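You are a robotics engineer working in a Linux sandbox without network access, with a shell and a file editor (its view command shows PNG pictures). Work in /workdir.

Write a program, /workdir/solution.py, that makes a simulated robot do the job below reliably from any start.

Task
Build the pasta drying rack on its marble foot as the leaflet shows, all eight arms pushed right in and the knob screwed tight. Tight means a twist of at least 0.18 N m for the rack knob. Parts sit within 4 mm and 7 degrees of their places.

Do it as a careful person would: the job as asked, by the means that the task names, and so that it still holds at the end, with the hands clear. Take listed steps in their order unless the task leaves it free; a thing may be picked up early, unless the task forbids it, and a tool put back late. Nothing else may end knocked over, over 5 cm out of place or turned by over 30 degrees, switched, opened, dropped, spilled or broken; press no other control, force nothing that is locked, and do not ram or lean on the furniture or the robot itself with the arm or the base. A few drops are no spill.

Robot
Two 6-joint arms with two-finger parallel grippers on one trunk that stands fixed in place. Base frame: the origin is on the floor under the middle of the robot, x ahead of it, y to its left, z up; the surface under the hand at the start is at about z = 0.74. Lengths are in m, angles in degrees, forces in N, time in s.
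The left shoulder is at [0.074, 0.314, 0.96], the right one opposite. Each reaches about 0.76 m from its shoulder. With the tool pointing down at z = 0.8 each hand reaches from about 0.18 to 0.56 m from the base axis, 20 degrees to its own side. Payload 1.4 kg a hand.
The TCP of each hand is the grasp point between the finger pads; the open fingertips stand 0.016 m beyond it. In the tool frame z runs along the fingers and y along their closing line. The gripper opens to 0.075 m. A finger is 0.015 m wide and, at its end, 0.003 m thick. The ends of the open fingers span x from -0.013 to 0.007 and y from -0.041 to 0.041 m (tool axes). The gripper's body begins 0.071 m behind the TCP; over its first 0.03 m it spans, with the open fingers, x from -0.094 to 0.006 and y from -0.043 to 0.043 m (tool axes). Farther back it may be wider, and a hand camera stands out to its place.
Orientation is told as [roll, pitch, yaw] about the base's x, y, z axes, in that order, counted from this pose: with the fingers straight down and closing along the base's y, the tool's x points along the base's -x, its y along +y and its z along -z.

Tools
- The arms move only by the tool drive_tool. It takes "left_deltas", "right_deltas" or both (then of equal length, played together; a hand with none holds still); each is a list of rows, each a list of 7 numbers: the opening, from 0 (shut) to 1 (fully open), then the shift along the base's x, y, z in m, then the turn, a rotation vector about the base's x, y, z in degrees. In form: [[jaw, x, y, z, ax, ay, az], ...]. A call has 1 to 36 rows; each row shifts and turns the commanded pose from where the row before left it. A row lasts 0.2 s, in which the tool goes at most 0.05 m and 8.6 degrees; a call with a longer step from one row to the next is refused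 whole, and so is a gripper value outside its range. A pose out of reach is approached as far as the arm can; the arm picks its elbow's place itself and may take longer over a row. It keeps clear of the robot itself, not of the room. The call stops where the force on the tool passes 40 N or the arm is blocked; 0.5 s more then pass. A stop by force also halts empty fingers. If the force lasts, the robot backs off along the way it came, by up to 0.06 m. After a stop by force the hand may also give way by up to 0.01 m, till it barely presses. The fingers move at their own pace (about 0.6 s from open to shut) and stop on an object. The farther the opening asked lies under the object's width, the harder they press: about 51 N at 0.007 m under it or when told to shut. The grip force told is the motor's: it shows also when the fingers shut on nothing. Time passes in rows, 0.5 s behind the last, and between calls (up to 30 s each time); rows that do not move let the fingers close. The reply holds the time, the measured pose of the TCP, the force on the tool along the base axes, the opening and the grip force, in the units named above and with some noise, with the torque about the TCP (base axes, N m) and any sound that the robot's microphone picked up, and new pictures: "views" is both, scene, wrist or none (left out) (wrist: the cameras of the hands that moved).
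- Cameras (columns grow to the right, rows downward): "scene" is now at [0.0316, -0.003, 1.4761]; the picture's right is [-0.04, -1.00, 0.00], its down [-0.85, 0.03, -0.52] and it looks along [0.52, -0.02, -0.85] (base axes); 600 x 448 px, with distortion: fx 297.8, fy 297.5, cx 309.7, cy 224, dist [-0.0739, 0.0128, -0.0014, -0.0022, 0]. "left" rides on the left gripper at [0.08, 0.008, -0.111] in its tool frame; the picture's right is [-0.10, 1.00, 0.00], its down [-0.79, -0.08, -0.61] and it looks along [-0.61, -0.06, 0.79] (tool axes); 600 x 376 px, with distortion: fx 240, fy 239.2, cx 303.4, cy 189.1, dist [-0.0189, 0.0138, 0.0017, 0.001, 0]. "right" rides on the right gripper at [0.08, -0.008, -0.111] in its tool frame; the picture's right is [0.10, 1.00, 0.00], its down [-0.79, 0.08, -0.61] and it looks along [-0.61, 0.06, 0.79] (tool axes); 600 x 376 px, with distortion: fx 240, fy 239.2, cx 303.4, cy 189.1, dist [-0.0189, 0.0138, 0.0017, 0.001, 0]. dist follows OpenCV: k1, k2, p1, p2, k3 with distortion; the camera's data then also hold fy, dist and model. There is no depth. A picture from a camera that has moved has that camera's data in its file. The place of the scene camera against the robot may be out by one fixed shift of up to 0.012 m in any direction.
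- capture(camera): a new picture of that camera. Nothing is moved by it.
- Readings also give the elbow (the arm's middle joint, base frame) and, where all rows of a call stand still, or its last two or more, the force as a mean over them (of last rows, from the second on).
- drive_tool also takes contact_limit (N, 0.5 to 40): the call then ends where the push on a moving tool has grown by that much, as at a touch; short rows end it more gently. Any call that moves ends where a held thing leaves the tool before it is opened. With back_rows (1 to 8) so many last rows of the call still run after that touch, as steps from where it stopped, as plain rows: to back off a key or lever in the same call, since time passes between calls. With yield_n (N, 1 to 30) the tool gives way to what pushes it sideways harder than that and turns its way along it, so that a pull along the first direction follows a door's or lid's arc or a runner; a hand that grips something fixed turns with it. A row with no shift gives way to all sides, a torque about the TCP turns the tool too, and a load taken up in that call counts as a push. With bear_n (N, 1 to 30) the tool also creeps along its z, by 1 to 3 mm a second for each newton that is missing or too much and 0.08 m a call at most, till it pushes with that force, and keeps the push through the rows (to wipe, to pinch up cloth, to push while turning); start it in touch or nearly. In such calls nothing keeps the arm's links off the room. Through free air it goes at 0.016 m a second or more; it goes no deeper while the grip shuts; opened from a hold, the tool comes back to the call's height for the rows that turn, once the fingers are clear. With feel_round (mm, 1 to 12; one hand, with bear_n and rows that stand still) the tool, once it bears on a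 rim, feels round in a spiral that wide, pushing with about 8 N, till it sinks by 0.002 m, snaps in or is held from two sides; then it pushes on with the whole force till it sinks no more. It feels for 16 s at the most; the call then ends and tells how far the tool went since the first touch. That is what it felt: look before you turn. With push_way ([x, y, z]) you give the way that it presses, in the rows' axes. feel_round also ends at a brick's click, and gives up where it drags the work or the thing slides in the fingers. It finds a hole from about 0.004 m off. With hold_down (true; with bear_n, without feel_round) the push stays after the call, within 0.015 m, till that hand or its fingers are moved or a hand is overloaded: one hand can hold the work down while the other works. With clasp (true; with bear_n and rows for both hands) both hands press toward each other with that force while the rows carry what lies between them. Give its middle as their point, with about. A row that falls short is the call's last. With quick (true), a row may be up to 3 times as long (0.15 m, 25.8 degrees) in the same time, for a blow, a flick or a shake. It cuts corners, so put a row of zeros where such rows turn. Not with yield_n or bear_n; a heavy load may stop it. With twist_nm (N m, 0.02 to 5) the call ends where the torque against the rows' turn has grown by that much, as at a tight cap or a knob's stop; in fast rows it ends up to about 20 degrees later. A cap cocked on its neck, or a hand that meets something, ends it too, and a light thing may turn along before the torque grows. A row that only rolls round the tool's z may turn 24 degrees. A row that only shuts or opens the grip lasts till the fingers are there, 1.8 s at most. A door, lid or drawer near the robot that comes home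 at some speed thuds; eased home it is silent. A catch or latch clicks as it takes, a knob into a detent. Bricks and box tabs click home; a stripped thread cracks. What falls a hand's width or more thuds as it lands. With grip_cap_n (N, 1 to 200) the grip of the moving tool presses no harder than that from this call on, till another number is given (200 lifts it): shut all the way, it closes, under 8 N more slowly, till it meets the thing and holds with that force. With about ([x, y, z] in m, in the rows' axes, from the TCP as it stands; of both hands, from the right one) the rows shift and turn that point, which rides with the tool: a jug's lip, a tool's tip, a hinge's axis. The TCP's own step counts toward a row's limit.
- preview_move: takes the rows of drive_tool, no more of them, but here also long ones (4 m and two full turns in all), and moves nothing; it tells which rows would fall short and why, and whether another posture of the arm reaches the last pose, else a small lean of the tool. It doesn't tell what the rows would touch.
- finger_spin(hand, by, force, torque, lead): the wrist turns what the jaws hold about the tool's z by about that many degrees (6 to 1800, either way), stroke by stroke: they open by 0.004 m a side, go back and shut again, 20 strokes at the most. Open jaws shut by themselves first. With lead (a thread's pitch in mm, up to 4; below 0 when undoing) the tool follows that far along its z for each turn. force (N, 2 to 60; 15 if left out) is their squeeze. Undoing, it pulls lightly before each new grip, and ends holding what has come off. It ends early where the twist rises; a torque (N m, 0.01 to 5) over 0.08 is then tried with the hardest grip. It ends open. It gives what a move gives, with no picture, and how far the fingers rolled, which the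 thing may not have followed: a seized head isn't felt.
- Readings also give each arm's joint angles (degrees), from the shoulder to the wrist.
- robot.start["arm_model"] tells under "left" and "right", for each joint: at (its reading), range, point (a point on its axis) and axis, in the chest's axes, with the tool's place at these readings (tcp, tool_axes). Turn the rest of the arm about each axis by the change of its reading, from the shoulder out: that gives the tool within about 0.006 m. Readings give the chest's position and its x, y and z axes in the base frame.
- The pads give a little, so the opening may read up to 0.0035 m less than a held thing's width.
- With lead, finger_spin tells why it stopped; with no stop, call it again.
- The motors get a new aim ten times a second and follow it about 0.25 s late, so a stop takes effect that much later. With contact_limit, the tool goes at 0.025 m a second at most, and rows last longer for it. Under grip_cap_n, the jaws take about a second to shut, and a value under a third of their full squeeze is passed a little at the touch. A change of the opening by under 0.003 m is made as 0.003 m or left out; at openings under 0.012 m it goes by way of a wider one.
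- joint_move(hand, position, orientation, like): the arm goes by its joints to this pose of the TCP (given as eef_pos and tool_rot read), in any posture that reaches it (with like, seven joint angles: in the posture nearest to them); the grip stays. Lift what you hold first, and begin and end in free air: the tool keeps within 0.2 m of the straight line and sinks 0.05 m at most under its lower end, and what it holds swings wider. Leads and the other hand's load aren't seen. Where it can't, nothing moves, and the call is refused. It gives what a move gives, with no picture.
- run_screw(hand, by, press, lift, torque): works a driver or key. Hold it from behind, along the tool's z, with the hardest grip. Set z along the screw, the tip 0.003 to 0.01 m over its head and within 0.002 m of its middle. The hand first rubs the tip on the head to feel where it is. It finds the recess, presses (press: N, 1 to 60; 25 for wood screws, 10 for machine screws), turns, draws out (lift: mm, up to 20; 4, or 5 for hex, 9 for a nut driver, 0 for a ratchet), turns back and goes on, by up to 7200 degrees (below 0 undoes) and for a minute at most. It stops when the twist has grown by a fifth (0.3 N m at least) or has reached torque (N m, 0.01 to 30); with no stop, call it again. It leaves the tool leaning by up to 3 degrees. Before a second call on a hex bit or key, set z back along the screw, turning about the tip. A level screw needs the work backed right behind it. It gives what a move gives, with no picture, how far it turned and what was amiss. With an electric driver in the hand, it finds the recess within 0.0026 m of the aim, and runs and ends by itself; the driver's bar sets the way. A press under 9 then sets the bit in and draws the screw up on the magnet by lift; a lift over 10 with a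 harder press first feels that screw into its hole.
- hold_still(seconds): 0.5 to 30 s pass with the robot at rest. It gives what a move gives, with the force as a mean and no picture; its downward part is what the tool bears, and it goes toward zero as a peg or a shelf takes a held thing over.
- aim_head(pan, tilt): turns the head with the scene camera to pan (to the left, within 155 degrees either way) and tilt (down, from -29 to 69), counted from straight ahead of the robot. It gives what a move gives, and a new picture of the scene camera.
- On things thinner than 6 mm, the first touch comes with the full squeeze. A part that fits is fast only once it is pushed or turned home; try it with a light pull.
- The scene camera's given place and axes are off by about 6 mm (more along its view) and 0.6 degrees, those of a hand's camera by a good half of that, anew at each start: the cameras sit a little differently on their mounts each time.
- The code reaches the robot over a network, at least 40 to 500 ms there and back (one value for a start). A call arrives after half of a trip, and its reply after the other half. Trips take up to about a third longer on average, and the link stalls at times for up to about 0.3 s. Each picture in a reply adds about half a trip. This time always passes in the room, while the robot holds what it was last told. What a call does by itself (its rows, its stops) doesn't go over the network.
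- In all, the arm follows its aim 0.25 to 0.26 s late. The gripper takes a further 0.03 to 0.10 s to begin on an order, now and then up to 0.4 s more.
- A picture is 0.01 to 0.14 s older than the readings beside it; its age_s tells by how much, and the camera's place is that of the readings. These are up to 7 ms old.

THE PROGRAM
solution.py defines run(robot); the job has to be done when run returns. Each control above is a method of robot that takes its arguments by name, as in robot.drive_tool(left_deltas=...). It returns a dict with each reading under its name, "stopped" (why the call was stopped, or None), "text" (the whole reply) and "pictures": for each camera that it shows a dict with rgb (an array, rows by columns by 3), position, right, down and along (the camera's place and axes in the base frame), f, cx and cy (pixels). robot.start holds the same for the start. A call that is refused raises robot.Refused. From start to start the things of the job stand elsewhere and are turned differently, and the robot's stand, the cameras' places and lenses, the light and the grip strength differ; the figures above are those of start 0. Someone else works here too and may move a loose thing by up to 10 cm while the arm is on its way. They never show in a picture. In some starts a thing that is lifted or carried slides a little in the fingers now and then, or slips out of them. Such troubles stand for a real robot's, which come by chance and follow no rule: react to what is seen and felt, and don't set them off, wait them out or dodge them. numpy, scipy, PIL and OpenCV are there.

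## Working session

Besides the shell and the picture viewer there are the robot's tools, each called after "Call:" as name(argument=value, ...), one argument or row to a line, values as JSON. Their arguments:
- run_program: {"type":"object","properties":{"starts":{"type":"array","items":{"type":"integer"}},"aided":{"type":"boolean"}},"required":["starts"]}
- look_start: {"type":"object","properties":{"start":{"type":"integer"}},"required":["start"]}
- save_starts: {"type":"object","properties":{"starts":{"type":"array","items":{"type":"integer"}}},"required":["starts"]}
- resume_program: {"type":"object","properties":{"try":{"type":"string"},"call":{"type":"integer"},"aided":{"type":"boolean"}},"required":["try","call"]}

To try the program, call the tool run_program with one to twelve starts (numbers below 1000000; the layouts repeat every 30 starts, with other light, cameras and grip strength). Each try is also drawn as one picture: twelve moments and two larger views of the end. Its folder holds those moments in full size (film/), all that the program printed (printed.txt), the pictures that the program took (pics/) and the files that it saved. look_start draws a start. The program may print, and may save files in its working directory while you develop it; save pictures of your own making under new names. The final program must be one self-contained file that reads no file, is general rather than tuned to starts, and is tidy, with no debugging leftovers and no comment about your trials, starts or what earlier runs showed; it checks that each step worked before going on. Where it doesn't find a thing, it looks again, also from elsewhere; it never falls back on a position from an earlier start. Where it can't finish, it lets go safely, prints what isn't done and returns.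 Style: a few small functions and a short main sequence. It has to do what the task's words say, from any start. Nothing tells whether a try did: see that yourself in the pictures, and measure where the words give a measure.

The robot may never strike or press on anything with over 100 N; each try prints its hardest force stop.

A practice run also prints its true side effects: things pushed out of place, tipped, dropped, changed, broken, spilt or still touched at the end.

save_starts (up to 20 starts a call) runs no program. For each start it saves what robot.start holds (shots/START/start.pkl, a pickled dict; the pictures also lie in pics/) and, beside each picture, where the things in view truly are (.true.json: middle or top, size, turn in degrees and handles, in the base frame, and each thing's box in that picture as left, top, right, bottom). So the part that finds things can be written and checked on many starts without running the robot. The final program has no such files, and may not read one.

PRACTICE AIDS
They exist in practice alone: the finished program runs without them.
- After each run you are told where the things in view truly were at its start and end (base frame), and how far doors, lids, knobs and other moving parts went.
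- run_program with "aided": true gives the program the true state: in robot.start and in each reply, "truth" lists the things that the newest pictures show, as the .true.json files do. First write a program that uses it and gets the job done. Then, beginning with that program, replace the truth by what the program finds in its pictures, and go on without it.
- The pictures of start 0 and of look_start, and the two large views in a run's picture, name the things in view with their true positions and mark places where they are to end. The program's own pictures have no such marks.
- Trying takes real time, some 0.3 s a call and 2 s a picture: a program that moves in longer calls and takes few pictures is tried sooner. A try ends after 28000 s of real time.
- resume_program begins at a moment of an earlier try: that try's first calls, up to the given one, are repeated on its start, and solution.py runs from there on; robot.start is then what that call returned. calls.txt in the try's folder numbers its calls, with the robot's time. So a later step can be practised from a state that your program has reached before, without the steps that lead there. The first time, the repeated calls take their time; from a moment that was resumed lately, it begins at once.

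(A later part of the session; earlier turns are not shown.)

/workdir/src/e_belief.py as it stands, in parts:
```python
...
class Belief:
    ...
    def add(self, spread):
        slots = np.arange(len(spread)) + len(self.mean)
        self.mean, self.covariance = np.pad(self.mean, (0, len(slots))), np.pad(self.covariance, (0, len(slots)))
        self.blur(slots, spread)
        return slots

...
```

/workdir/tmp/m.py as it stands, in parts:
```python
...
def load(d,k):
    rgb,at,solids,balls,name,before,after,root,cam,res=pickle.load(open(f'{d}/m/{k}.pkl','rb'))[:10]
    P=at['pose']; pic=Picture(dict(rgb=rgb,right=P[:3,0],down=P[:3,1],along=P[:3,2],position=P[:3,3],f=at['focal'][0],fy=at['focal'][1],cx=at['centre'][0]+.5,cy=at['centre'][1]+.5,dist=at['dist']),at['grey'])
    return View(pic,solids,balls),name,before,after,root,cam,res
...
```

```bash
cd /workdir && awk '/^\[(6[4-9]|7[0-9]|8[0-4]) /' runs/029_start146/log.txt | cut -c1-200; echo; awk '/^\[(8[6-9]|9[0-3]) /' runs/029_start139/log.txt | cut -c1-200
```

```text
[64 193s] #109 left sees marble foot: True q0.93 n218 |x|0.4 step (0.6 -0.6 0.0 | 0.0 -0.1 -0.1) est-true (4.4 2.9 -0.1) yaw -66.0 tilt 0
[64 193s] #110 left sees rack post: True q0.99 n132 |x|1.3 step (-4.1 -1.8 0.5 | -0.1 0.0 -0.0) est-true (5.3 3.6 0.3) yaw -66.0 tilt 2
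[65 193s] #111 right sees marble foot: None q0.00 n0 |x|0.0 step (0.0 0.0 0.0 | 0.0 0.0 0.0) est-true (4.6 2.9 -0.1) yaw -66.0 tilt 0
[65 193s] #112 right sees rack post: True q0.97 n90 |x|0.9 step (0.4 0.1 -0.5 | -0.0 0.2 0.0) est-true (5.5 3.7 0.7) yaw -66.0 tilt 2
[66 196s]     R 4r (5.2 2.6 -23.8 | 0.8 -1.8 -0.5) -> (493.1 -94.0 909.2) F[1.34, -0.2, 0.52] T[0.0, 0.04, 0.01] gap 0.0274    
[67 196s] #113 left sees marble foot: True q0.94 n209 |x|0.2 step (0.1 -0.2 -0.1 | 0.0 0.0 -0.0) est-true (4.7 2.9 -0.1) yaw -66.0 tilt 0
[67 196s] #114 left sees rack post: True q0.96 n139 |x|0.8 step (-0.1 1.0 0.8 | 0.0 -0.1 0.0) est-true (5.3 4.4 0.4) yaw -66.0 tilt 0
[67 196s] line up (0.2 -0.6 -1.0 | -0.0 0.2 0.0)
[68 198s]     R 7r (0.4 -0.6 -16.8 | 0.0 0.1 0.0) -> (496.5 -93.0 899.0) F[-3.27, -1.54, 5.35] T[-0.11, 0.29, -0.02] gap 0.0274    
[69 198s] #115 left sees marble foot: True q0.89 n199 |x|0.3 step (0.1 -0.2 -0.2 | 0.0 -0.0 -0.0) est-true (4.7 2.8 -0.1) yaw -66.0 tilt 0
[69 198s] #116 left sees rack post: True q0.94 n139 |x|1.2 step (-5.8 -2.1 1.4 | -1.0 2.1 0.0) est-true (5.6 4.5 0.6) yaw -66.0 tilt 0
[69 198s] to go (-0.4 -1.1 -26.3 | 0.2 -0.5 0.2)
[69 198s] TROUBLE Trouble('the post did not enter the socket') ['fit_post']
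[70 201s]     R 7r (0.3 -0.0 49.5 | -0.0 0.1 -0.0) -> (494.6 -93.1 940.8) F[-0.01, -0.27, -4.24] T[0.02, -0.03, 0.01] gap 0.0274    
[71 203s]     R 4r (0.3 -1.4 -8.3 | 0.9 -2.0 0.1) -> (494.5 -94.6 932.8) F[0.51, 0.49, 1.91] T[-0.02, 0.06, -0.01] gap 0.0274    
[72 204s]     L 3r (2.1 -0.6 0.0 | -0.0 -0.3 -0.9) -> (431.1 15.3 899.5) F[-3.04, 0.83, 0.01] T[-0.01, -0.03, 0.0] gap 0.075    
[73 204s] #117 left sees marble foot: True q0.91 n221 |x|1.0 step (0.6 0.2 -0.0 | 0.0 -0.0 0.1) est-true (4.7 2.8 -0.1) yaw -66.0 tilt 0
[73 204s] #118 left sees rack post: True q0.98 n120 |x|0.4 step (0.3 0.1 -0.7 | -0.1 0.1 -0.0) est-true (6.2 4.0 1.0) yaw -66.0 tilt 0
[74 204s] #119 right sees marble foot: None q0.00 n0 |x|0.0 step (0.0 0.0 0.0 | 0.0 0.0 0.0) est-true (4.7 2.8 -0.1) yaw -66.0 tilt 0
[74 204s] #120 right sees rack post: True q0.96 n93 |x|1.0 step (0.3 -0.0 -0.0 | -0.0 0.1 0.0) est-true (6.6 4.2 1.2) yaw -66.0 tilt 0
[75 207s]     R 4r (-0.6 -0.3 -25.6 | -0.0 -0.5 0.0) -> (494.3 -95.3 906.7) F[-0.37, -0.2, 1.88] T[-0.01, 0.09, -0.01] gap 0.0274    
[76 207s] #121 left sees marble foot: True q0.91 n207 |x|0.4 step (0.2 -0.1 -0.1 | -0.0 0.0 0.0) est-true (4.7 2.8 -0.1) yaw -66.0 tilt 0
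[76 207s] #122 left sees rack post: True q0.91 n150 |x|0.8 step (-0.6 -0.0 0.1 | 0.0 -0.1 0.0) est-true (5.6 4.3 0.8) yaw -66.0 tilt 0
[76 207s] line up (0.5 0.9 0.6 | 0.2 -0.1 0.2)
[77 207s] #123 left sees marble foot: True q0.92 n207 |x|0.2 step (0.1 -0.1 -0.0 | -0.0 0.0 0.0) est-true (4.8 2.7 -0.1) yaw -66.0 tilt 0
[77 207s] #124 left sees rack post: True q0.93 n150 |x|0.3 step (-0.1 0.1 0.1 | -0.0 -0.0 0.0) est-true (5.5 4.4 0.9) yaw -66.0 tilt 0
[77 207s] line up (0.6 0.8 0.5 | 0.2 -0.0 0.2)
[78 210s]     R 6r (0.5 0.4 -15.4 | 0.2 -0.1 0.2) -> (494.1 -94.3 892.3) F[-0.45, -0.03, 1.74] T[-0.03, 0.04, 0.0] gap 0.0274    
[79 210s] #125 left sees marble foot: True q0.89 n196 |x|0.1 step (-0.0 -0.0 -0.0 | 0.0 0.0 0.0) est-true (4.8 2.7 -0.1) yaw -66.0 tilt 0
[79 210s] #126 left sees rack post: True q0.96 n152 |x|0.3 step (0.0 0.4 0.4 | 0.0 -0.0 0.0) est-true (5.4 4.5 0.7) yaw -65.0 tilt 0
[79 210s] to go (0.6 -1.2 -19.3 | -0.1 0.0 -0.4)
[80 212s]     R 1r (0.0 0.0 0.0 | 0.0 0.0 0.0) -> (495.7 -94.1 896.2) F[-1.23, 0.25, 1.44] T[-0.05, 0.11, 0.03] gap 0.0364    
[81 213s]     R 1r (0.0 0.0 0.0 | 0.0 0.0 0.0) -> (495.5 -93.7 896.6) F[0.71, -0.01, 2.55] T[0.03, -0.02, -0.02] gap 0.0605    
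[82 215s]     R 7r (-54.1 -25.5 29.8 | -0.0 0.1 -0.0) -> (442.4 -119.7 927.1) F[0.87, -0.07, -1.78] T[0.04, -0.01, 0.0] gap 0.0605    
[83 215s] #127 left sees marble foot: True q0.88 n186 |x|0.4 step (-0.0 -0.1 -0.1 | -0.0 -0.0 -0.0) est-true (4.8 2.7 -0.2) yaw -66.0 tilt 0
[83 215s] #128 left sees rack post: True q0.96 n168 |x|0.9 step (-0.0 0.1 2.4 | -0.1 0.1 -0.4) est-true (5.3 2.9 1.7) yaw -66.0 tilt 0
[84 215s] #129 right sees marble foot: None q0.00 n0 |x|0.0 step (0.0 0.0 0.0 | 0.0 0.0 0.0) est-true (4.8 2.7 -0.2) yaw -66.0 tilt 0
[84 215s] #130 right sees rack post: True q0.93 n233 |x|1.6 step (-1.1 2.2 -0.9 | 0.3 0.4 0.7) est-true (5.5 3.0 1.6) yaw -66.0 tilt 0
[84 215s] seated (-0.0 -0.1 -2.3 | 0.0 -0.2 -0.1)
[84 215s] === checkpoint 2 call 84
[84 215s] === step 3 the light hub

[86 258s] #134 left sees marble foot: True q0.91 n197 |x|0.4 step (0.2 -0.2 -0.1 | 0.0 0.1 -0.0) est-true (5.0 2.5 0.0) yaw -135.0 tilt 0
[86 258s] #135 left sees rack post: True q0.92 n178 |x|0.4 step (0.2 -0.2 -0.2 | -0.0 -0.0 0.0) est-true (5.1 3.0 1.4) yaw -45.0 tilt 1
[86 258s] line up (-0.4 0.3 0.1 | -0.0 0.2 0.1)
[87 261s]     R 6r (0.0 0.6 -15.8 | -0.0 0.2 0.1) -> (382.1 35.7 917.0) F[-1.32, -1.67, 1.91] T[0.06, -0.03, 0.03] gap 0.0273    
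[88 261s] #136 left sees marble foot: True q0.93 n189 |x|0.3 step (0.1 -0.1 -0.1 | 0.0 0.0 -0.0) est-true (5.0 2.4 -0.0) yaw -135.0 tilt 0
[88 261s] #137 left sees rack post: True q0.92 n181 |x|1.0 step (-1.9 -1.5 1.8 | -0.8 0.8 0.0) est-true (4.2 3.0 2.7) yaw -45.0 tilt 0
[88 261s] to go (0.8 -0.3 -23.2 | 0.1 -0.3 -0.1)
[89 263s]     R 1r (0.0 0.0 0.0 | 0.0 0.0 0.0) -> (382.8 35.9 918.1) F[-0.71, -0.7, -1.15] T[-0.04, 0.01, 0.01] gap 0.0363    
[90 264s]     R 1r (0.0 0.0 0.0 | 0.0 0.0 0.0) -> (382.6 35.5 918.7) F[0.41, 0.6, -2.74] T[0.05, 0.03, 0.01] gap 0.0603    
[91 266s]     R 7r (-42.3 -42.9 29.2 | 0.0 0.0 0.0) -> (340.7 -6.8 947.7) F[2.07, 2.01, -3.67] T[0.06, -0.03, 0.04] gap 0.0603    
[92 266s] #138 left sees marble foot: True q0.92 n174 |x|0.3 step (0.0 -0.0 -0.2 | -0.0 0.0 -0.0) est-true (5.0 2.4 -0.0) yaw -135.0 tilt 0
[92 266s] #139 left sees rack post: True q0.93 n202 |x|0.9 step (-0.1 0.0 2.4 | -0.2 0.1 -0.3) est-true (5.5 2.8 1.8) yaw -45.0 tilt 0
[93 266s] #140 right sees marble foot: None q0.00 n0 |x|0.0 step (0.0 0.0 0.0 | 0.0 0.0 0.0) est-true (5.0 2.4 -0.0) yaw -135.0 tilt 0
[93 266s] #141 right sees rack post: True q0.96 n227 |x|1.7 step (-1.8 0.2 1.5 | -0.1 -0.2 0.2) est-true (4.9 3.2 2.1) yaw -45.0 tilt 0
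[93 266s] seated (0.1 -0.0 -2.6 | 0.3 0.1 0.1)
[93 266s] TROUBLE Trouble('the rack post is not down on its seat') ['fit_post', 'confirm_seated']
```

```bash
cd /workdir && python3 tmp/m.py 029_start146 3 520 124 127 128 130 116 115
```

```text
(no output)
```

View /workdir/tmp/a.png

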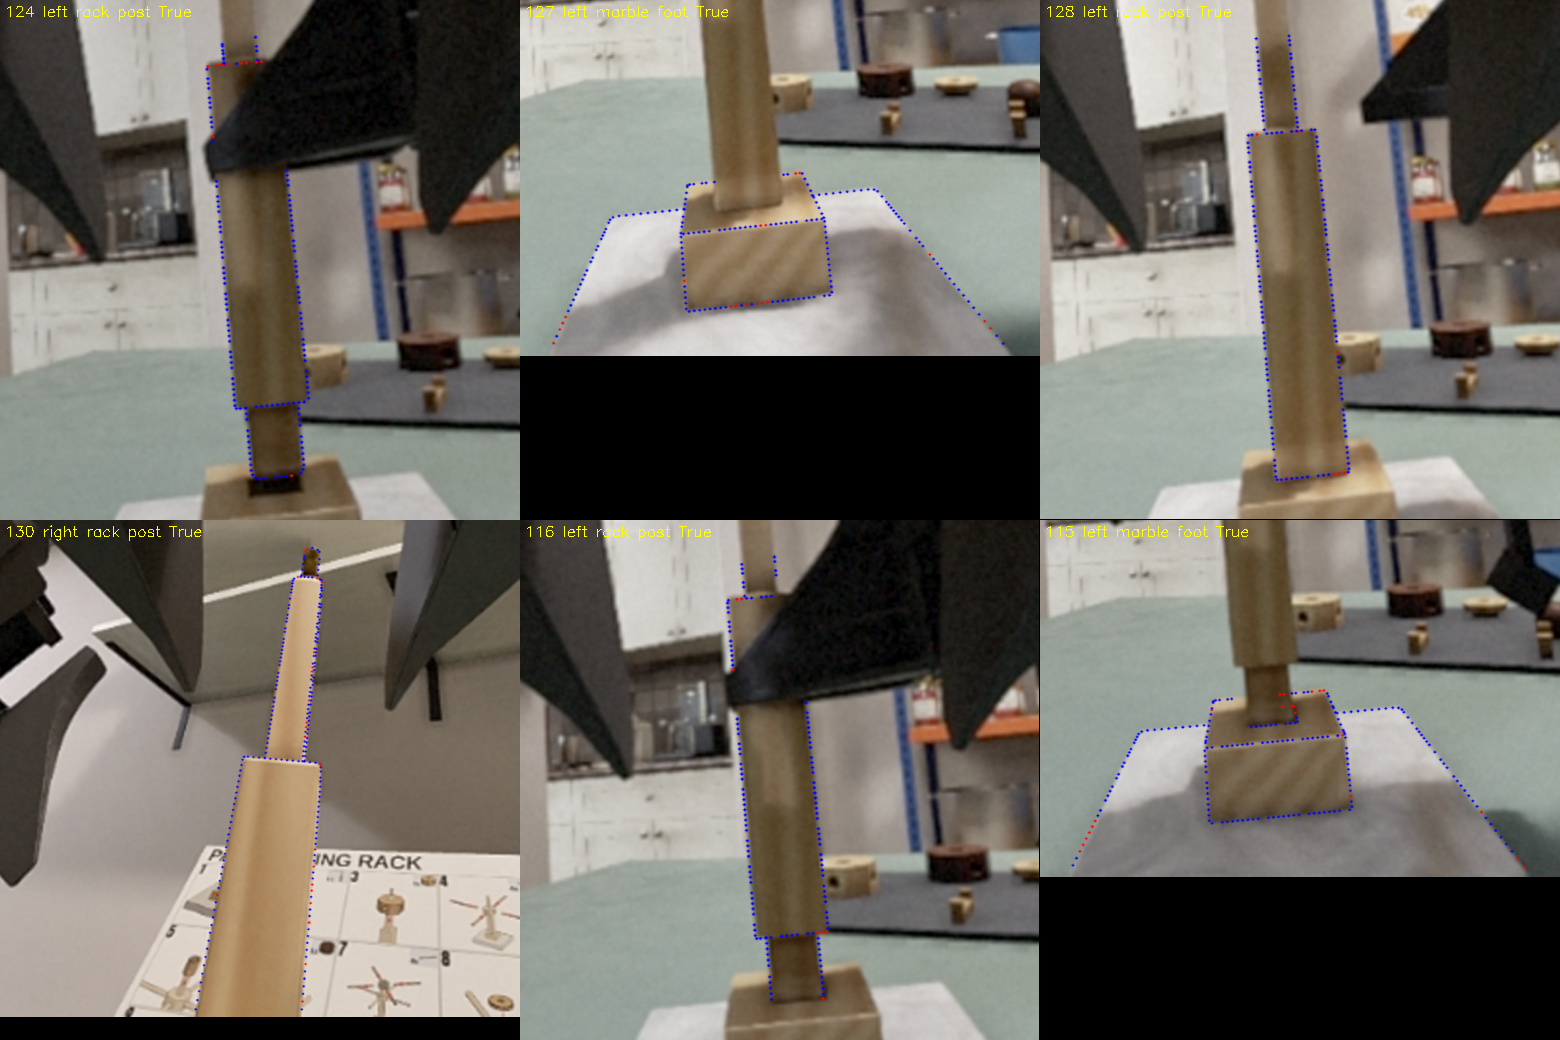

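```bash
cd /workdir && python3 - <<'E'
import json,glob
f=sorted(glob.glob('shots/*/pics/*scene*.true.json')+glob.glob('shots/*/*scene*.true.json'))[0]
d=json.load(open(f)); d=d if isinstance(d,list) else d.get('things',d)
seen=set()
for t in d:
    if t['name'] not in seen: print({k:v for k,v in t.items() if k!='box'}); seen.add(t['name'])
E
grep -h "sees light hub\|sees rack post" runs/029_start146/log.txt | awk -F'[][]' '{split($2,a," "); if (a[1]>100 && a[1]<150) print}' | cut -c1-170 | head -24
```

```text
{'name': 'marble foot', 'centre': [0.539, 0.004, 0.766], 'size': [0.15, 0.15, 0.052], 'yaw': -108.0, 'tilt': 0, 'foot_top_z': [0.74, 0.792]}
{'name': 'rack post', 'centre': [0.45, -0.305, 0.772], 'size': [0.028, 0.028, 0.283], 'yaw': -90.0, 'tilt': 90, 'foot_top_z': [0.758, 0.786]}
{'name': 'light hub', 'centre': [0.587, -0.231, 0.755], 'size': [0.06, 0.06, 0.03], 'yaw': 34.0, 'tilt': 0, 'foot_top_z': [0.74, 0.77]}
{'name': 'rack arm', 'centre': [0.317, 0.315, 0.764], 'size': [0.16, 0.012, 0.012], 'yaw': -95.0, 'tilt': 11, 'foot_top_z': [0.757, 0.771]}
{'name': 'dark hub', 'centre': [0.485, -0.45, 0.763], 'size': [0.06, 0.06, 0.03], 'yaw': -90.0, 'tilt': 0, 'foot_top_z': [0.748, 0.778]}
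{'name': 'wooden spacer', 'centre': [0.292, -0.376, 0.768], 'size': [0.034, 0.034, 0.04], 'yaw': -49.0, 'tilt': 0, 'foot_top_z': [0.748, 0.788]}
{'name': 'wooden washer', 'centre': [0.41, -0.44, 0.76], 'size': [0.044, 0.044, 0.008], 'yaw': 90.0, 'tilt': 0, 'foot_top_z': [0.756, 0.764]}
{'name': 'rack knob', 'centre': [0.313, -0.475, 0.763], 'size': [0.034, 0.034, 0.03], 'yaw': -90.0, 'tilt': 0, 'foot_top_z': [0.748, 0.778]}
{'name': 'hub board', 'centre': [0.45, -0.38, 0.753], 'size': [0.22, 0.32, 0.026], 'yaw': -90.0, 'tilt': 0, 'foot_top_z': [0.74, 0.766]}
[102 255s] #152 left sees rack post: True q0.87 n164 |x|0.2 step (-0.2 -0.0 -0.0 | -0.0 0.1 -0.0) est-true (5.5 2.7 1.7) yaw -66.0 tilt 0
[102 255s] #153 left sees light hub: True q0.82 n91 |x|1.0 step (0.0 0.6 -0.7 | -0.1 -0.0 0.0) est-true (6.4 3.0 1.6) yaw -66.0 tilt 1
[103 255s] #154 right sees rack post: True q0.82 n144 |x|0.6 step (-0.3 -0.1 -0.1 | -0.1 -0.0 -0.1) est-true (5.5 2.8 1.7) yaw -66.0 tilt 0
[103 255s] #155 right sees light hub: True q0.81 n190 |x|0.2 step (-0.0 -0.1 0.0 | 0.0 0.0 -0.0) est-true (6.6 2.9 1.6) yaw -66.0 tilt 1
[105 260s] #156 left sees rack post: True q1.00 n35 |x|0.4 step (-0.2 -0.0 0.0 | 0.0 -0.0 -0.1) est-true (5.4 2.8 0.7) yaw -66.0 tilt 0
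[105 260s] #157 left sees light hub: True q0.89 n111 |x|0.3 step (-0.3 -0.0 -0.4 | 0.0 -0.1 -0.0) est-true (6.0 4.1 1.7) yaw -66.0 tilt 0
[108 264s] #158 left sees rack post: True q0.83 n139 |x|0.2 step (-0.1 0.2 -0.0 | 0.0 -0.0 0.0) est-true (5.4 2.8 1.7) yaw -66.0 tilt 0
[108 264s] #159 left sees light hub: True q0.87 n98 |x|0.3 step (0.0 -0.2 0.6 | -0.1 -0.2 -0.4) est-true (5.6 3.8 1.3) yaw -66.0 tilt 0
[109 264s] #160 right sees rack post: True q0.87 n181 |x|1.0 step (-1.0 1.2 0.3 | 0.0 0.0 0.1) est-true (5.3 2.9 1.7) yaw -66.0 tilt 0
[109 264s] #161 right sees light hub: True q0.85 n191 |x|0.5 step (-0.1 -0.3 -0.1 | -0.0 0.1 0.3) est-true (5.5 3.7 1.3) yaw -66.0 tilt 0
[123 290s] #178 right sees rack post: True q0.89 n158 |x|0.3 step (-0.3 -0.2 -0.0 | -0.0 -0.0 0.0) est-true (5.2 3.3 1.5) yaw -66.0 tilt 0
[125 293s] #179 right sees rack post: True q0.90 n169 |x|0.7 step (-0.1 -0.5 0.0 | 0.1 0.0 0.0) est-true (5.2 3.3 1.5) yaw -66.0 tilt 0
[134 308s] #180 right sees rack post: True q0.89 n175 |x|1.2 step (3.3 -3.1 1.5 | 0.1 0.2 -1.6) est-true (3.3 3.9 -0.4) yaw -23.0 tilt 0
[134 308s] #182 right sees light hub: True q0.79 n197 |x|1.5 step (0.7 0.4 1.2 | -0.1 0.2 1.0) est-true (4.0 4.2 -0.6) yaw -23.0 tilt 0
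[136 315s] #184 left sees rack post: True q0.84 n62 |x|0.4 step (-0.0 -0.0 0.1 | -0.2 0.1 0.1) est-true (5.0 4.2 -0.4) yaw -23.0 tilt 0
[136 315s] #185 left sees light hub: None q0.39 n11 |x|1.2 step (-0.4 0.3 1.2 | -0.0 0.1 0.0) est-true (5.2 4.1 -0.6) yaw -23.0 tilt 0
[137 315s] #188 right sees rack post: True q0.92 n173 |x|0.6 step (-0.2 -0.2 0.2 | -0.0 -0.0 -0.0) est-true (4.8 4.1 -0.4) yaw -23.0 tilt 0
[137 315s] #189 right sees light hub: True q0.83 n196 |x|0.4 step (-0.1 -0.2 0.2 | -0.0 -0.0 -0.0) est-true (5.1 3.9 -0.5) yaw -23.0 tilt 0
[140 320s] #191 left sees light hub: True q0.64 n31 |x|1.0 step (-0.2 -0.2 1.3 | -0.1 -0.1 0.0) est-true (4.7 3.9 -0.2) yaw -23.0 tilt 0
[141 320s] #193 right sees light hub: True q0.86 n197 |x|0.2 step (0.0 -0.1 0.0 | -0.0 -0.0 0.0) est-true (4.7 3.8 -0.2) yaw -23.0 tilt 0
[145 328s] #195 right sees light hub: True q0.82 n192 |x|1.2 step (-0.8 0.2 0.3 | -0.5 -1.0 -0.4) est-true (4.8 4.1 -0.0) yaw -23.0 tilt 1
[146 328s] #198 left sees light hub: True q0.84 n103 |x|1.1 step (-0.8 -1.5 0.8 | -0.1 -0.2 -0.2) est-true (4.4 3.6 0.1) yaw -23.0 tilt 1
```

```bash
cd /workdir && awk '/^\[(17[0-9]|18[0-6]|20[3-9]|21[0-5]) /' runs/029_start146/log.txt | grep -v "None q0" | cut -c1-215
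```

```text
[170 377s]     R 9r (-25.0 4.6 -20.0 | -0.0 0.3 -3.8) -> (438.3 -130.7 1020.8) F[-0.41, -0.68, 0.69] T[0.02, -0.01, -0.02] gap 0.075    
[171 377s] #217 right sees rack post: True q0.78 n176 |x|1.6 step (7.7 -3.4 1.2 | 0.1 0.1 -3.4) est-true (2.8 4.8 -0.4) yaw 66.0 tilt 0
[171 377s] #219 right sees light hub: True q0.87 n182 |x|1.9 step (-0.0 -0.1 1.2 | 1.1 -0.5 4.1) est-true (2.9 5.5 -0.6) yaw 67.0 tilt 2
[172 384s]     L 27r (-44.9 -304.4 144.6 | 9.0 -13.6 62.3) -> (316.1 -27.7 975.1) F[0.87, -2.55, 0.37] T[0.06, 0.02, 0.01] gap 0.0108    
[173 384s] #220 left sees marble foot: True q0.74 n243 |x|1.2 step (2.7 -1.8 -0.1 | -0.0 0.0 0.9) est-true (3.8 4.1 0.0) yaw 65.0 tilt 0
[173 384s] #221 left sees rack post: True q0.84 n67 |x|0.5 step (-0.1 -0.2 -0.1 | -0.1 0.1 0.3) est-true (3.9 3.9 -0.4) yaw 66.0 tilt 0
[173 384s] #223 left sees rack arm: True q0.84 n54 |x|0.4 step (0.2 0.0 0.6 | -0.2 -0.5 0.0) est-true (1.8 4.7 1.0) yaw -24.0 tilt 12
[174 384s] #225 right sees rack post: True q0.82 n163 |x|0.4 step (-0.0 -0.1 0.1 | 0.0 0.0 -0.3) est-true (3.9 3.9 -0.4) yaw 66.0 tilt 0
[174 384s] #226 right sees light hub: True q0.81 n182 |x|0.5 step (-0.1 -0.3 0.2 | 0.1 -0.0 0.1) est-true (3.9 4.7 -0.5) yaw 67.0 tilt 2
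[174 384s] #227 right sees rack arm: True q0.93 n104 |x|1.4 step (0.7 -1.3 -1.8 | 0.1 0.1 0.2) est-true (2.4 4.0 -0.4) yaw -24.0 tilt 12
[175 387s]     L 6r (34.6 -16.1 -27.4 | -0.2 -0.2 0.4) -> (350.7 -42.6 948.7) F[-3.48, 4.23, -1.28] T[0.03, 0.01, 0.0] gap 0.0108    
[176 389s]     L 3r (-0.0 -0.4 -1.2 | -0.0 0.0 -0.5) -> (351.2 -43.8 947.6) F[-1.15, 1.24, 0.38] T[0.04, 0.02, 0.05] gap 0.0108    
[177 389s] #228 left sees light hub: True q0.63 n31 |x|1.9 step (-1.1 -2.0 1.1 | -0.0 -0.0 -0.0) est-true (3.3 4.1 -0.1) yaw 67.0 tilt 2
[177 389s] #229 left sees rack arm: True q0.86 n54 |x|0.2 step (-0.1 0.1 0.1 | 0.0 -0.0 -0.0) est-true (3.8 5.4 -1.5) yaw -23.0 tilt 12
[178 389s] #230 right sees light hub: True q0.79 n179 |x|0.4 step (0.0 -0.0 0.1 | 0.0 -0.0 0.0) est-true (3.3 4.1 -0.1) yaw 67.0 tilt 2
[178 389s] #231 right sees rack arm: True q0.94 n101 |x|0.8 step (-0.3 -0.2 -0.4 | -0.1 -0.0 0.1) est-true (3.7 5.2 -1.8) yaw -23.0 tilt 12
[178 389s] line up (-1.2 -1.7 1.2 | -0.2 0.1 -0.4)
[179 391s]     L 3r (-1.2 -1.5 1.2 | -0.2 0.1 -0.4) -> (349.8 -45.2 947.4) F[-0.41, 1.29, -0.82] T[0.0, 0.02, 0.01] gap 0.0108    
[180 391s] #232 left sees light hub: True q0.45 n30 |x|0.5 step (0.0 0.1 0.3 | -0.0 -0.0 0.0) est-true (3.3 4.2 -0.1) yaw 67.0 tilt 2
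[180 391s] #233 left sees rack arm: True q0.89 n54 |x|0.3 step (-0.1 0.1 0.1 | 0.0 -0.0 -0.0) est-true (2.1 3.3 -0.9) yaw -23.0 tilt 12
[181 391s] #234 right sees light hub: True q0.79 n179 |x|0.2 step (0.0 -0.0 0.0 | 0.0 0.0 0.0) est-true (3.3 4.2 -0.1) yaw 67.0 tilt 2
[181 391s] #235 right sees rack arm: True q0.93 n102 |x|1.4 step (0.4 0.2 0.4 | 0.0 -0.1 -0.0) est-true (2.3 3.4 -0.6) yaw -23.0 tilt 12
[181 391s] line up (0.1 0.1 1.0 | 0.1 0.4 0.1)
[182 396s]     L 14r (30.7 -12.8 1.2 | 0.1 0.3 0.1) -> (367.7 -51.1 945.6) F[-10.43, 6.18, 2.14] T[-0.15, -0.37, 0.05] gap 0.0108    
[182 396s] pushed 0.006362558610297664
[183 397s]     L 1r (0.0 0.0 0.0 | 0.0 0.0 0.0) -> (376.0 -56.4 947.6) F[-5.37, 4.08, 0.44] T[0.0, 0.03, -0.02] gap 0.0298    ['heard: thud']
[184 400s]     L 7r (-34.1 14.2 47.4 | 0.0 0.1 0.0) -> (346.8 -45.2 996.2) F[1.78, -1.42, -1.2] T[-0.03, 0.03, 0.01] gap 0.0298    
[185 400s] #236 right sees light hub: True q0.80 n172 |x|2.7 step (-0.8 0.1 -0.3 | -1.0 0.6 -6.7) est-true (2.4 3.3 -0.2) yaw 60.0 tilt 0
[185 400s] #237 right sees rack arm: False q0.39 n16 |x|2.9 step (7.6 1.7 -0.4 | 0.1 -0.2 -3.6) est-true (-30.5 128.6 -0.3) yaw 60.0 tilt 12
[185 400s] #238 right sees rack arm: False q0.29 n103 |x|0.9 step (-0.4 -0.8 -1.5 | -0.6 -1.0 0.7) est-true (-30.5 128.6 -0.3) yaw 60.0 tilt 12
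[186 400s] #239 left sees light hub: True q0.93 n93 |x|0.7 step (0.6 0.8 0.5 | -0.1 -0.2 -0.0) est-true (2.7 3.6 -0.2) yaw 60.0 tilt 0
[186 400s] #240 left sees rack arm: False q0.28 n90 |x|3.3 step (-6.4 -1.9 -3.8 | -1.6 -2.5 3.5) est-true (-30.3 129.0 -0.5) yaw 60.0 tilt 12
[186 400s] in (-0.1 -0.0 3.7)
[186 400s] TROUBLE Lost('the rack arm is not where it was') ['fit_arms', 'fit_dowel', 'push_home']
[203 433s] #264 right sees rack post: True q0.85 n180 |x|0.8 step (0.2 -0.2 0.0 | 0.0 0.0 0.0) est-true (3.1 3.9 -0.3) yaw 64.0 tilt 0
[203 433s] #265 right sees light hub: True q0.86 n176 |x|0.2 step (-0.0 0.0 0.0 | -0.0 0.0 -0.0) est-true (2.8 4.0 -0.2) yaw 60.0 tilt 0
[203 433s] #266 right sees rack arm: True q0.97 n97 |x|0.6 step (0.0 -0.5 -0.5 | 0.1 0.1 0.1) est-true (2.9 3.3 0.1) yaw -31.0 tilt 10
[204 436s]     L 6r (33.2 -18.8 -28.9 | -0.6 -0.4 0.5) -> (357.5 -27.3 947.4) F[-2.01, 1.34, -0.61] T[0.0, 0.05, 0.04] gap 0.0108    
[205 438s]     L 3r (-0.2 -0.1 -1.2 | -0.0 0.0 -0.4) -> (357.6 -27.6 945.8) F[-2.91, 2.57, -0.59] T[-0.03, -0.01, 0.06] gap 0.0108    
[206 438s] #267 left sees light hub: True q0.69 n33 |x|1.4 step (-0.9 -1.3 0.9 | -0.0 -0.0 -0.1) est-true (2.6 3.8 0.0) yaw 60.0 tilt 0
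[206 438s] #268 left sees rack arm: True q0.79 n50 |x|0.1 step (-0.1 0.1 0.1 | -0.0 -0.0 0.0) est-true (3.8 5.7 -1.0) yaw -30.0 tilt 10
[207 438s] #269 right sees light hub: True q0.85 n178 |x|0.2 step (-0.0 -0.0 -0.0 | -0.0 0.0 -0.0) est-true (2.6 3.8 0.0) yaw 60.0 tilt 0
[207 438s] #270 right sees rack arm: True q0.86 n102 |x|1.0 step (-0.3 -0.2 -0.5 | -0.1 -0.1 0.1) est-true (3.6 5.6 -1.4) yaw -30.0 tilt 10
[207 438s] line up (-0.6 -1.9 1.7 | -0.2 -0.1 -0.4)
[208 440s]     L 3r (-0.5 -1.7 1.7 | -0.2 -0.1 -0.4) -> (357.4 -29.2 946.5) F[0.18, -0.55, -0.77] T[-0.01, 0.01, 0.04] gap 0.0108    
[209 440s] #271 left sees light hub: False q0.41 n30 |x|0.3 step (0.1 0.2 0.0 | -0.0 0.0 0.0) est-true (2.7 3.7 -0.0) yaw 60.0 tilt 0
[209 440s] #272 left sees rack arm: True q0.80 n52 |x|0.2 step (-0.1 0.0 0.0 | -0.0 -0.0 0.0) est-true (2.9 5.5 -1.3) yaw -30.0 tilt 11
[210 440s] #273 right sees light hub: True q0.86 n177 |x|0.4 step (0.1 0.1 0.1 | -0.0 0.0 -0.0) est-true (2.7 3.8 -0.0) yaw 60.0 tilt 0
[210 440s] #274 right sees rack arm: True q0.87 n104 |x|0.3 step (-0.1 -0.0 0.1 | -0.0 -0.0 0.0) est-true (2.8 5.5 -1.2) yaw -30.0 tilt 11
[210 440s] line up (-0.8 0.2 0.6 | 0.2 0.1 -0.1)
[211 445s]     L 13r (28.1 -16.1 0.7 | 0.2 0.1 -0.1) -> (379.6 -41.8 944.9) F[-5.61, 5.39, -1.22] T[0.04, 0.02, 0.02] gap 0.0108    
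[211 445s] pushed -0.0012321442326846954
[212 446s]     L 1r (0.0 0.0 0.0 | 0.0 0.0 0.0) -> (384.2 -45.1 947.7) F[-3.76, 3.73, -1.28] T[0.03, 0.1, 0.04] gap 0.0298    
[213 448s]     L 7r (-31.9 19.0 47.2 | 0.0 0.1 0.0) -> (355.2 -28.1 994.8) F[2.6, -2.57, 0.55] T[-0.05, -0.03, -0.01] gap 0.0298    
[214 448s] #275 right sees light hub: True q0.84 n180 |x|2.3 step (-0.0 0.0 0.4 | 0.3 -1.5 4.6) est-true (3.7 4.8 -0.8) yaw 65.0 tilt 2
[214 448s] #276 right sees rack arm: True q0.80 n16 |x|0.7 step (1.6 0.6 -0.7 | -0.2 -0.5 -0.8) est-true (8.1 -3.6 2.3) yaw -30.0 tilt 12
[214 448s] #277 right sees rack arm: True q0.95 n102 |x|0.3 step (-0.4 0.6 -0.2 | -0.1 -0.1 -0.3) est-true (7.7 -3.0 2.1) yaw -30.0 tilt 12
[215 448s] #278 left sees light hub: True q0.85 n105 |x|0.6 step (-0.3 -0.5 0.3 | -0.0 -0.2 0.0) est-true (3.7 4.8 -0.8) yaw 65.0 tilt 2
[215 448s] #279 left sees rack arm: True q0.81 n96 |x|3.9 step (-5.4 7.2 -2.7 | -0.7 -1.7 -3.2) est-true (3.2 3.7 -0.7) yaw -30.0 tilt 12
[215 448s] in (6.3 -4.8 6.6)
```

```bash
cd /workdir && python3 tmp/m.py 029_start146 -f 2 760 222 232 234 239
```

```text
(no output)
```

View /workdir/tmp/a.png

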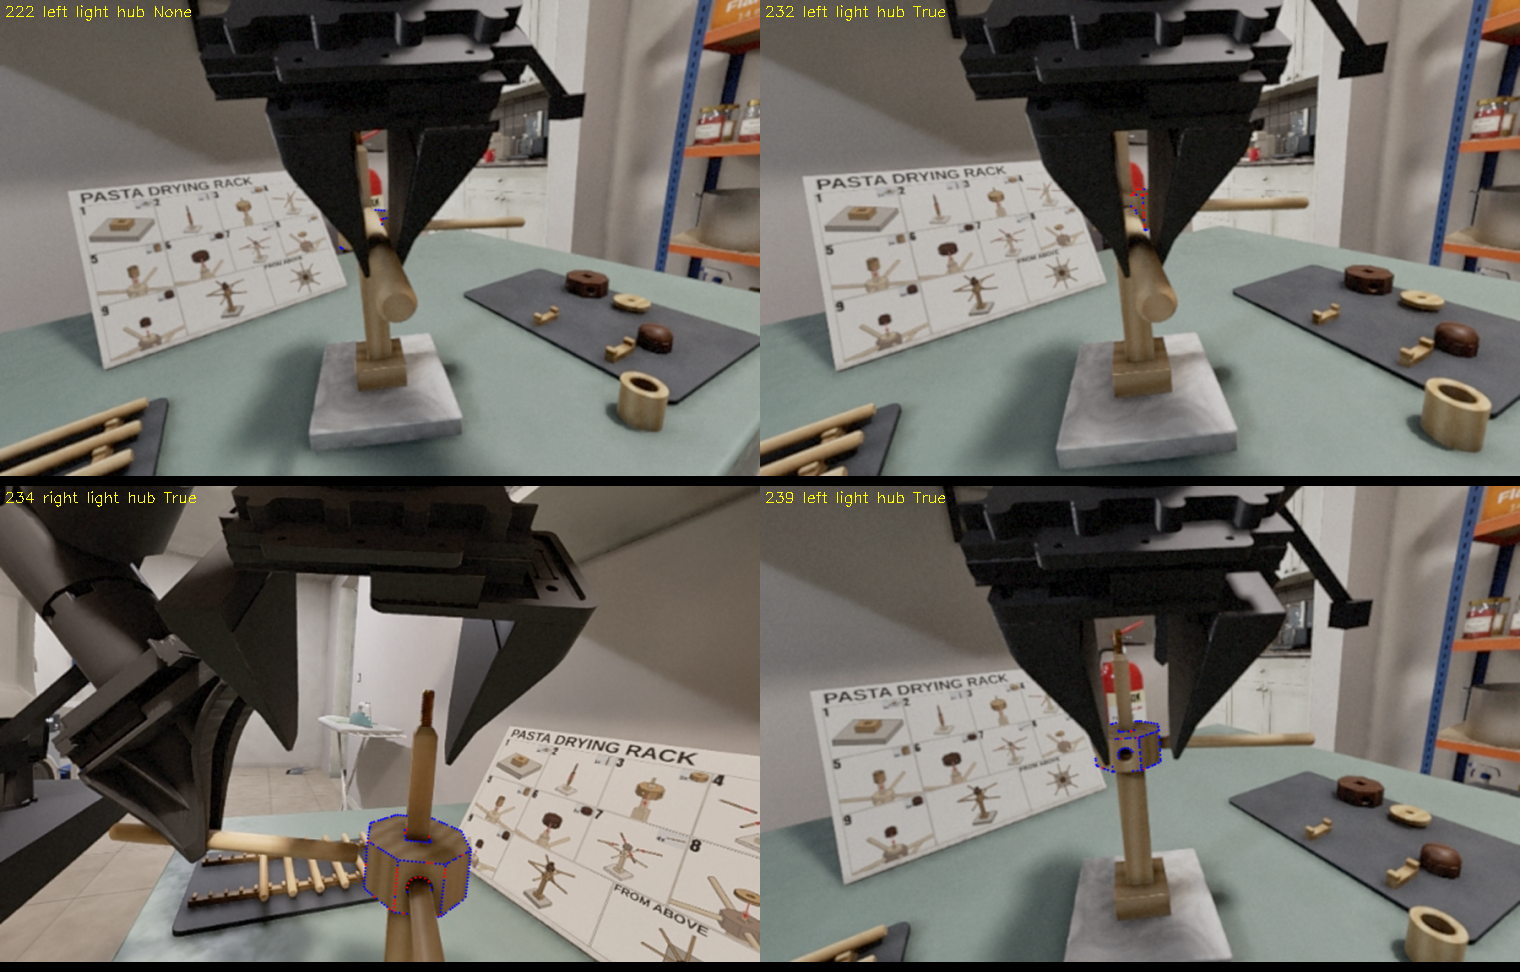

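```bash
cd /workdir && for s in 139 137; do grep -E "marble foot|TROUBLE|[LR] [0-9]+r" runs/029_start$s/log.txt | head -24 | cut -c1-200; echo; done; awk '/^\[(13[0-9]|14[0-2]) /' runs/029_start139/log.txt | grep -v sees | cut -c1-250
```

```text
[1 4s]     L 16r (-10.5 40.9 23.4 | 6.5 -14.6 49.3) -> (190.2 559.8 989.3) F[-0.87, -1.93, -1.75] T[-0.03, 0.0, -0.03] gap 0.075    
[2 12s]     R 36r (-19.1 -480.7 -0.6 | -3.2 -10.9 -44.6) -> (251.0 -522.4 991.3) F[3.8, -4.3, 2.5] T[0.04, 0.05, -0.06] gap 0.075    
[3 15s]     R 7r (-61.2 -37.3 -1.2 | -2.5 -0.1 -6.3) -> (189.8 -560.3 990.1) F[0.39, -0.79, -0.5] T[0.03, 0.01, 0.02] gap 0.075    
[4 16s] found marble foot 1.74 est-true (6.9 1.8 0.0) yaw -126.0 tilt 0
[4 16s] #6 scene sees marble foot: True q0.89 n226 |x|0.5 step (-0.4 -0.0 2.4 | 0.1 -0.1 0.1) est-true (6.9 1.4 0.0) yaw -126.0 tilt 0
[5 29s]     L 36r (223.1 -463.5 -24.7 | 1.4 -8.9 -79.7) -> (412.4 97.0 965.1) F[0.7, 0.4, 1.6] T[-0.02, 0.0, -0.05] gap 0.075    
[6 30s]     L 1r (0.0 0.0 0.0 | 0.0 0.0 0.0) -> (412.3 97.0 965.1) F[0.1, 0.07, 1.0] T[-0.02, 0.03, 0.0] gap 0.075    
[7 30s] #16 left sees marble foot: True q0.88 n266 |x|2.1 step (-16.8 -6.1 -7.2 | -1.4 2.8 2.1) est-true (6.8 0.7 0.0) yaw -126.0 tilt 0
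[8 36s]     L 17r (-30.8 10.6 -57.9 | -11.2 -14.2 1.7) -> (382.4 107.3 907.0) F[2.25, -0.73, 0.73] T[-0.01, 0.0, 0.01] gap 0.075    
[9 36s] #31 left sees marble foot: True q0.88 n262 |x|1.1 step (0.9 -2.4 -0.6 | -0.2 0.0 0.0) est-true (7.0 0.7 0.0) yaw -126.0 tilt 0
[10 41s]     L 16r (-12.1 -79.8 -51.5 | 23.4 -18.9 18.5) -> (369.9 27.2 855.7) F[-1.63, 4.21, 0.9] T[-0.01, 0.03, -0.02] gap 0.075    
[11 41s] #32 left sees marble foot: True q0.81 n330 |x|1.0 step (1.8 -2.0 -0.1 | -0.5 0.0 0.0) est-true (7.3 0.7 0.0) yaw -126.0 tilt 0
[12 48s]     L 29r (76.5 132.9 8.2 | -55.3 30.2 -30.5) -> (446.6 160.1 863.7) F[-1.41, -0.93, -1.47] T[0.03, -0.02, 0.01] gap 0.075    
[13 48s] #33 left sees marble foot: False q0.13 n323 |x|1.1 step (0.1 -1.1 3.7 | -0.4 -0.3 -0.1) est-true (-75.7 10.7 0.0) yaw -126.0 tilt 0
[13 48s] TROUBLE Lost('the marble foot is not where it was') ['learn_arms', 'confirm']
[14 56s]     L 27r (-254.5 391.3 124.5 | 24.2 40.0 90.3) -> (192.7 550.6 986.9) F[-0.45, -0.62, -2.14] T[0.02, -0.03, -0.01] gap 0.075    
[16 66s]     L 36r (214.3 -456.6 -25.6 | 1.8 -7.9 -79.8) -> (404.7 94.5 962.7) F[-3.3, 2.0, -2.9] T[0.0, 0.02, -0.03] gap 0.075    
[17 67s]     L 2r (0.0 0.0 0.0 | 0.0 0.0 0.0) -> (405.5 94.1 963.0) F[-2.45, 1.57, -0.92] T[-0.02, -0.02, -0.02] gap 0.075    
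[18 67s] #34 left sees marble foot: False q0.18 n319 |x|1.1 step (-0.4 -2.9 1.0 | -0.3 -0.0 -0.1) est-true (-75.7 10.7 0.0) yaw -126.0 tilt 0
[18 67s] found marble foot 1.73 est-true (4.7 4.1 0.0) yaw -126.0 tilt 0
[18 67s] #49 left sees marble foot: True q0.78 n296 |x|0.4 step (2.7 -1.5 0.2 | 0.0 0.0 0.0) est-true (7.4 2.7 0.0) yaw -126.0 tilt 0
[19 72s]     L 13r (57.7 -1.3 -55.3 | -9.6 -17.6 3.6) -> (463.2 93.5 907.1) F[1.86, -1.63, 0.67] T[0.02, 0.04, 0.03] gap 0.075    
[20 72s] #50 left sees marble foot: True q0.87 n286 |x|0.4 step (0.4 -0.5 0.2 | -0.1 -0.1 0.1) est-true (7.5 2.7 0.0) yaw -126.0 tilt 0
[21 77s]     L 15r (-6.6 -81.7 -50.8 | 23.9 -17.8 19.2) -> (456.5 12.1 856.8) F[-2.48, 3.81, 0.86] T[0.01, 0.01, -0.04] gap 0.075    

[1 4s]     L 16r (-91.4 125.1 24.8 | 6.1 -14.1 49.7) -> (188.6 559.7 989.0) F[1.09, 1.65, 0.77] T[0.0, 0.02, -0.03] gap 0.075    
[2 11s]     R 32r (-146.8 -353.2 23.5 | -5.9 -11.7 -50.5) -> (190.7 -559.0 989.9) F[1.1, -2.77, 1.24] T[0.01, 0.02, 0.0] gap 0.075    
[3 13s] found marble foot 1.67 est-true (8.7 -7.0 0.0) yaw -55.0 tilt 0
[3 13s] #6 scene sees marble foot: True q0.88 n206 |x|0.5 step (-0.7 0.2 2.5 | 0.1 -0.1 0.1) est-true (8.3 -7.7 0.0) yaw -55.0 tilt 0
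[4 24s]     L 36r (282.7 -508.2 -34.5 | 2.6 -14.7 -83.1) -> (471.0 49.7 955.8) F[-3.5, 3.0, -1.6] T[0.0, 0.02, -0.04] gap 0.075    
[5 27s]     L 8r (-63.2 -124.0 -8.9 | -2.3 -1.9 -13.9) -> (409.7 -72.0 949.2) F[-4.26, 4.09, -1.06] T[0.0, -0.01, -0.02] gap 0.075    
[6 27s] #13 left sees marble foot: True q0.80 n314 |x|1.4 step (-5.1 -1.4 7.7 | -1.5 0.2 1.4) est-true (7.4 -7.4 0.0) yaw -55.0 tilt 0
[7 31s]     L 12r (-3.2 -0.6 -32.6 | -9.0 -6.9 0.9) -> (406.7 -72.6 912.8) F[3.44, -3.56, -0.46] T[0.02, 0.01, 0.01] gap 0.075    
[8 31s] #25 left sees marble foot: True q0.78 n265 |x|1.8 step (-0.4 -2.1 3.3 | -0.3 -0.2 0.1) est-true (7.8 -7.3 -0.0) yaw -55.0 tilt 0
[9 36s]     L 15r (-37.4 -75.2 -42.8 | 14.4 -23.4 20.6) -> (367.7 -148.0 871.4) F[-1.72, 4.96, 0.55] T[0.05, 0.02, -0.03] gap 0.075    
[10 36s] #26 left sees marble foot: True q0.76 n324 |x|1.3 step (-4.1 0.1 -1.7 | -0.1 0.0 0.1) est-true (7.4 -6.7 -0.0) yaw -55.0 tilt 0
[11 42s]     L 27r (112.8 105.9 -3.2 | -37.5 41.0 -38.8) -> (480.9 -41.6 867.9) F[-4.48, 1.66, -0.14] T[0.0, -0.05, 0.03] gap 0.075    
[12 42s] #27 left sees marble foot: False q0.21 n333 |x|1.5 step (2.2 0.4 4.0 | -0.3 -0.3 0.1) est-true (82.4 -59.7 -0.0) yaw -57.0 tilt 0
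[12 42s] TROUBLE Lost('the marble foot is not where it was') ['learn_arms', 'confirm']
[13 51s]     L 36r (-291.2 601.0 120.9 | 26.4 34.5 109.6) -> (190.9 558.7 991.6) F[1.38, 3.51, 1.47] T[0.02, -0.01, 0.03] gap 0.075    
[15 61s]     L 36r (274.1 -508.0 -33.0 | 2.5 -14.9 -83.3) -> (463.5 47.9 957.1) F[2.9, -0.7, 2.2] T[0.04, 0.09, -0.06] gap 0.075    
[16 63s]     L 8r (-63.8 -122.6 -8.3 | -2.3 -1.9 -14.0) -> (400.2 -72.8 948.0) F[-1.8, 1.66, 1.03] T[-0.01, 0.05, -0.05] gap 0.075    
[17 63s] #29 left sees marble foot: False q0.08 n312 |x|0.6 step (-1.2 0.7 -1.1 | 0.1 0.1 -0.0) est-true (82.4 -59.7 -0.0) yaw -57.0 tilt 0
[17 63s] found marble foot 1.82 est-true (4.6 -6.1 0.0) yaw -57.0 tilt 0
[17 63s] #42 left sees marble foot: True q0.93 n218 |x|0.5 step (-0.1 0.2 -0.3 | 0.0 0.1 0.0) est-true (4.5 -5.8 -0.0) yaw -57.0 tilt 0
[18 70s]     L 19r (-68.1 54.5 -31.9 | -7.7 -7.2 -1.9) -> (333.5 -18.0 917.1) F[3.29, -3.1, -0.25] T[0.05, 0.01, -0.03] gap 0.075    
[19 70s] #43 left sees marble foot: True q0.73 n264 |x|1.5 step (-1.8 -1.8 1.4 | -0.2 -0.1 -0.1) est-true (3.9 -6.2 -0.0) yaw -57.0 tilt 0
[20 74s]     L 16r (73.9 29.4 -49.6 | -21.9 17.7 -21.1) -> (405.6 11.7 868.5) F[-3.99, 0.92, 0.62] T[0.04, 0.02, 0.04] gap 0.075    
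[21 74s] #44 left sees marble foot: True q0.85 n324 |x|1.0 step (1.3 0.9 -1.9 | 0.0 -0.1 0.0) est-true (3.7 -6.2 -0.0) yaw -57.0 tilt 0

[130 400s]     L 13r (-8.0 -236.0 -41.1 | -3.6 -19.4 -27.7) -> (523.8 102.2 875.2) F[2.79, -1.73, -0.29] T[0.0, 0.09, 0.01] gap 0.075    
[131 400s] TROUBLE Trouble('the rack post was not found') ['fit_post', 'take', 'find']
[132 409s]     L 35r (-334.7 448.0 113.8 | -6.2 25.9 73.2) -> (190.8 551.2 991.1) F[-0.1, -1.12, -1.02] T[0.06, 0.02, 0.03] gap 0.075    
[133 417s]     R 36r (-88.4 -402.8 58.5 | -0.9 0.0 -80.9) -> (195.5 -554.0 989.6) F[-0.3, 1.9, -1.2] T[-0.02, 0.01, -0.02] gap 0.075    
[134 418s]     R 3r (-11.6 -6.5 1.7 | -0.0 0.0 -2.2) -> (184.0 -560.8 991.5) F[0.19, 0.94, 0.29] T[-0.04, 0.01, 0.01] gap 0.075    
[136 424s]     R 16r (85.6 147.1 -70.1 | -5.9 -8.2 22.5) -> (268.0 -412.4 921.6) F[2.07, -1.77, 1.65] T[0.06, 0.02, -0.01] gap 0.075    
[138 431s]     R 26r (264.2 28.2 0.5 | 0.1 -0.1 17.1) -> (533.3 -385.4 923.0) F[-5.66, 0.73, -1.06] T[0.02, -0.01, 0.01] gap 0.075    
[140 435s]     R 13r (12.7 251.1 -17.0 | 0.9 -9.5 28.9) -> (545.0 -133.9 904.3) F[-1.13, -0.31, 0.08] T[0.03, 0.06, 0.03] gap 0.075    
[142 442s]     R 29r (-312.5 -51.0 -1.1 | 0.5 -0.5 14.9) -> (251.0 -179.1 917.2) F[2.7, -0.6, 1.6] T[0.04, -0.03, 0.02] gap 0.075    ["right hand out of reach, approached as far as the arm can: row 26 (row 26: the arm would meet the robot's body; sho
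[142 442s] TROUBLE Trouble('the right arm was stopped: out of reach') ['fit_post', 'take', 'find', 'look_round', 'watch', 'travel']
```

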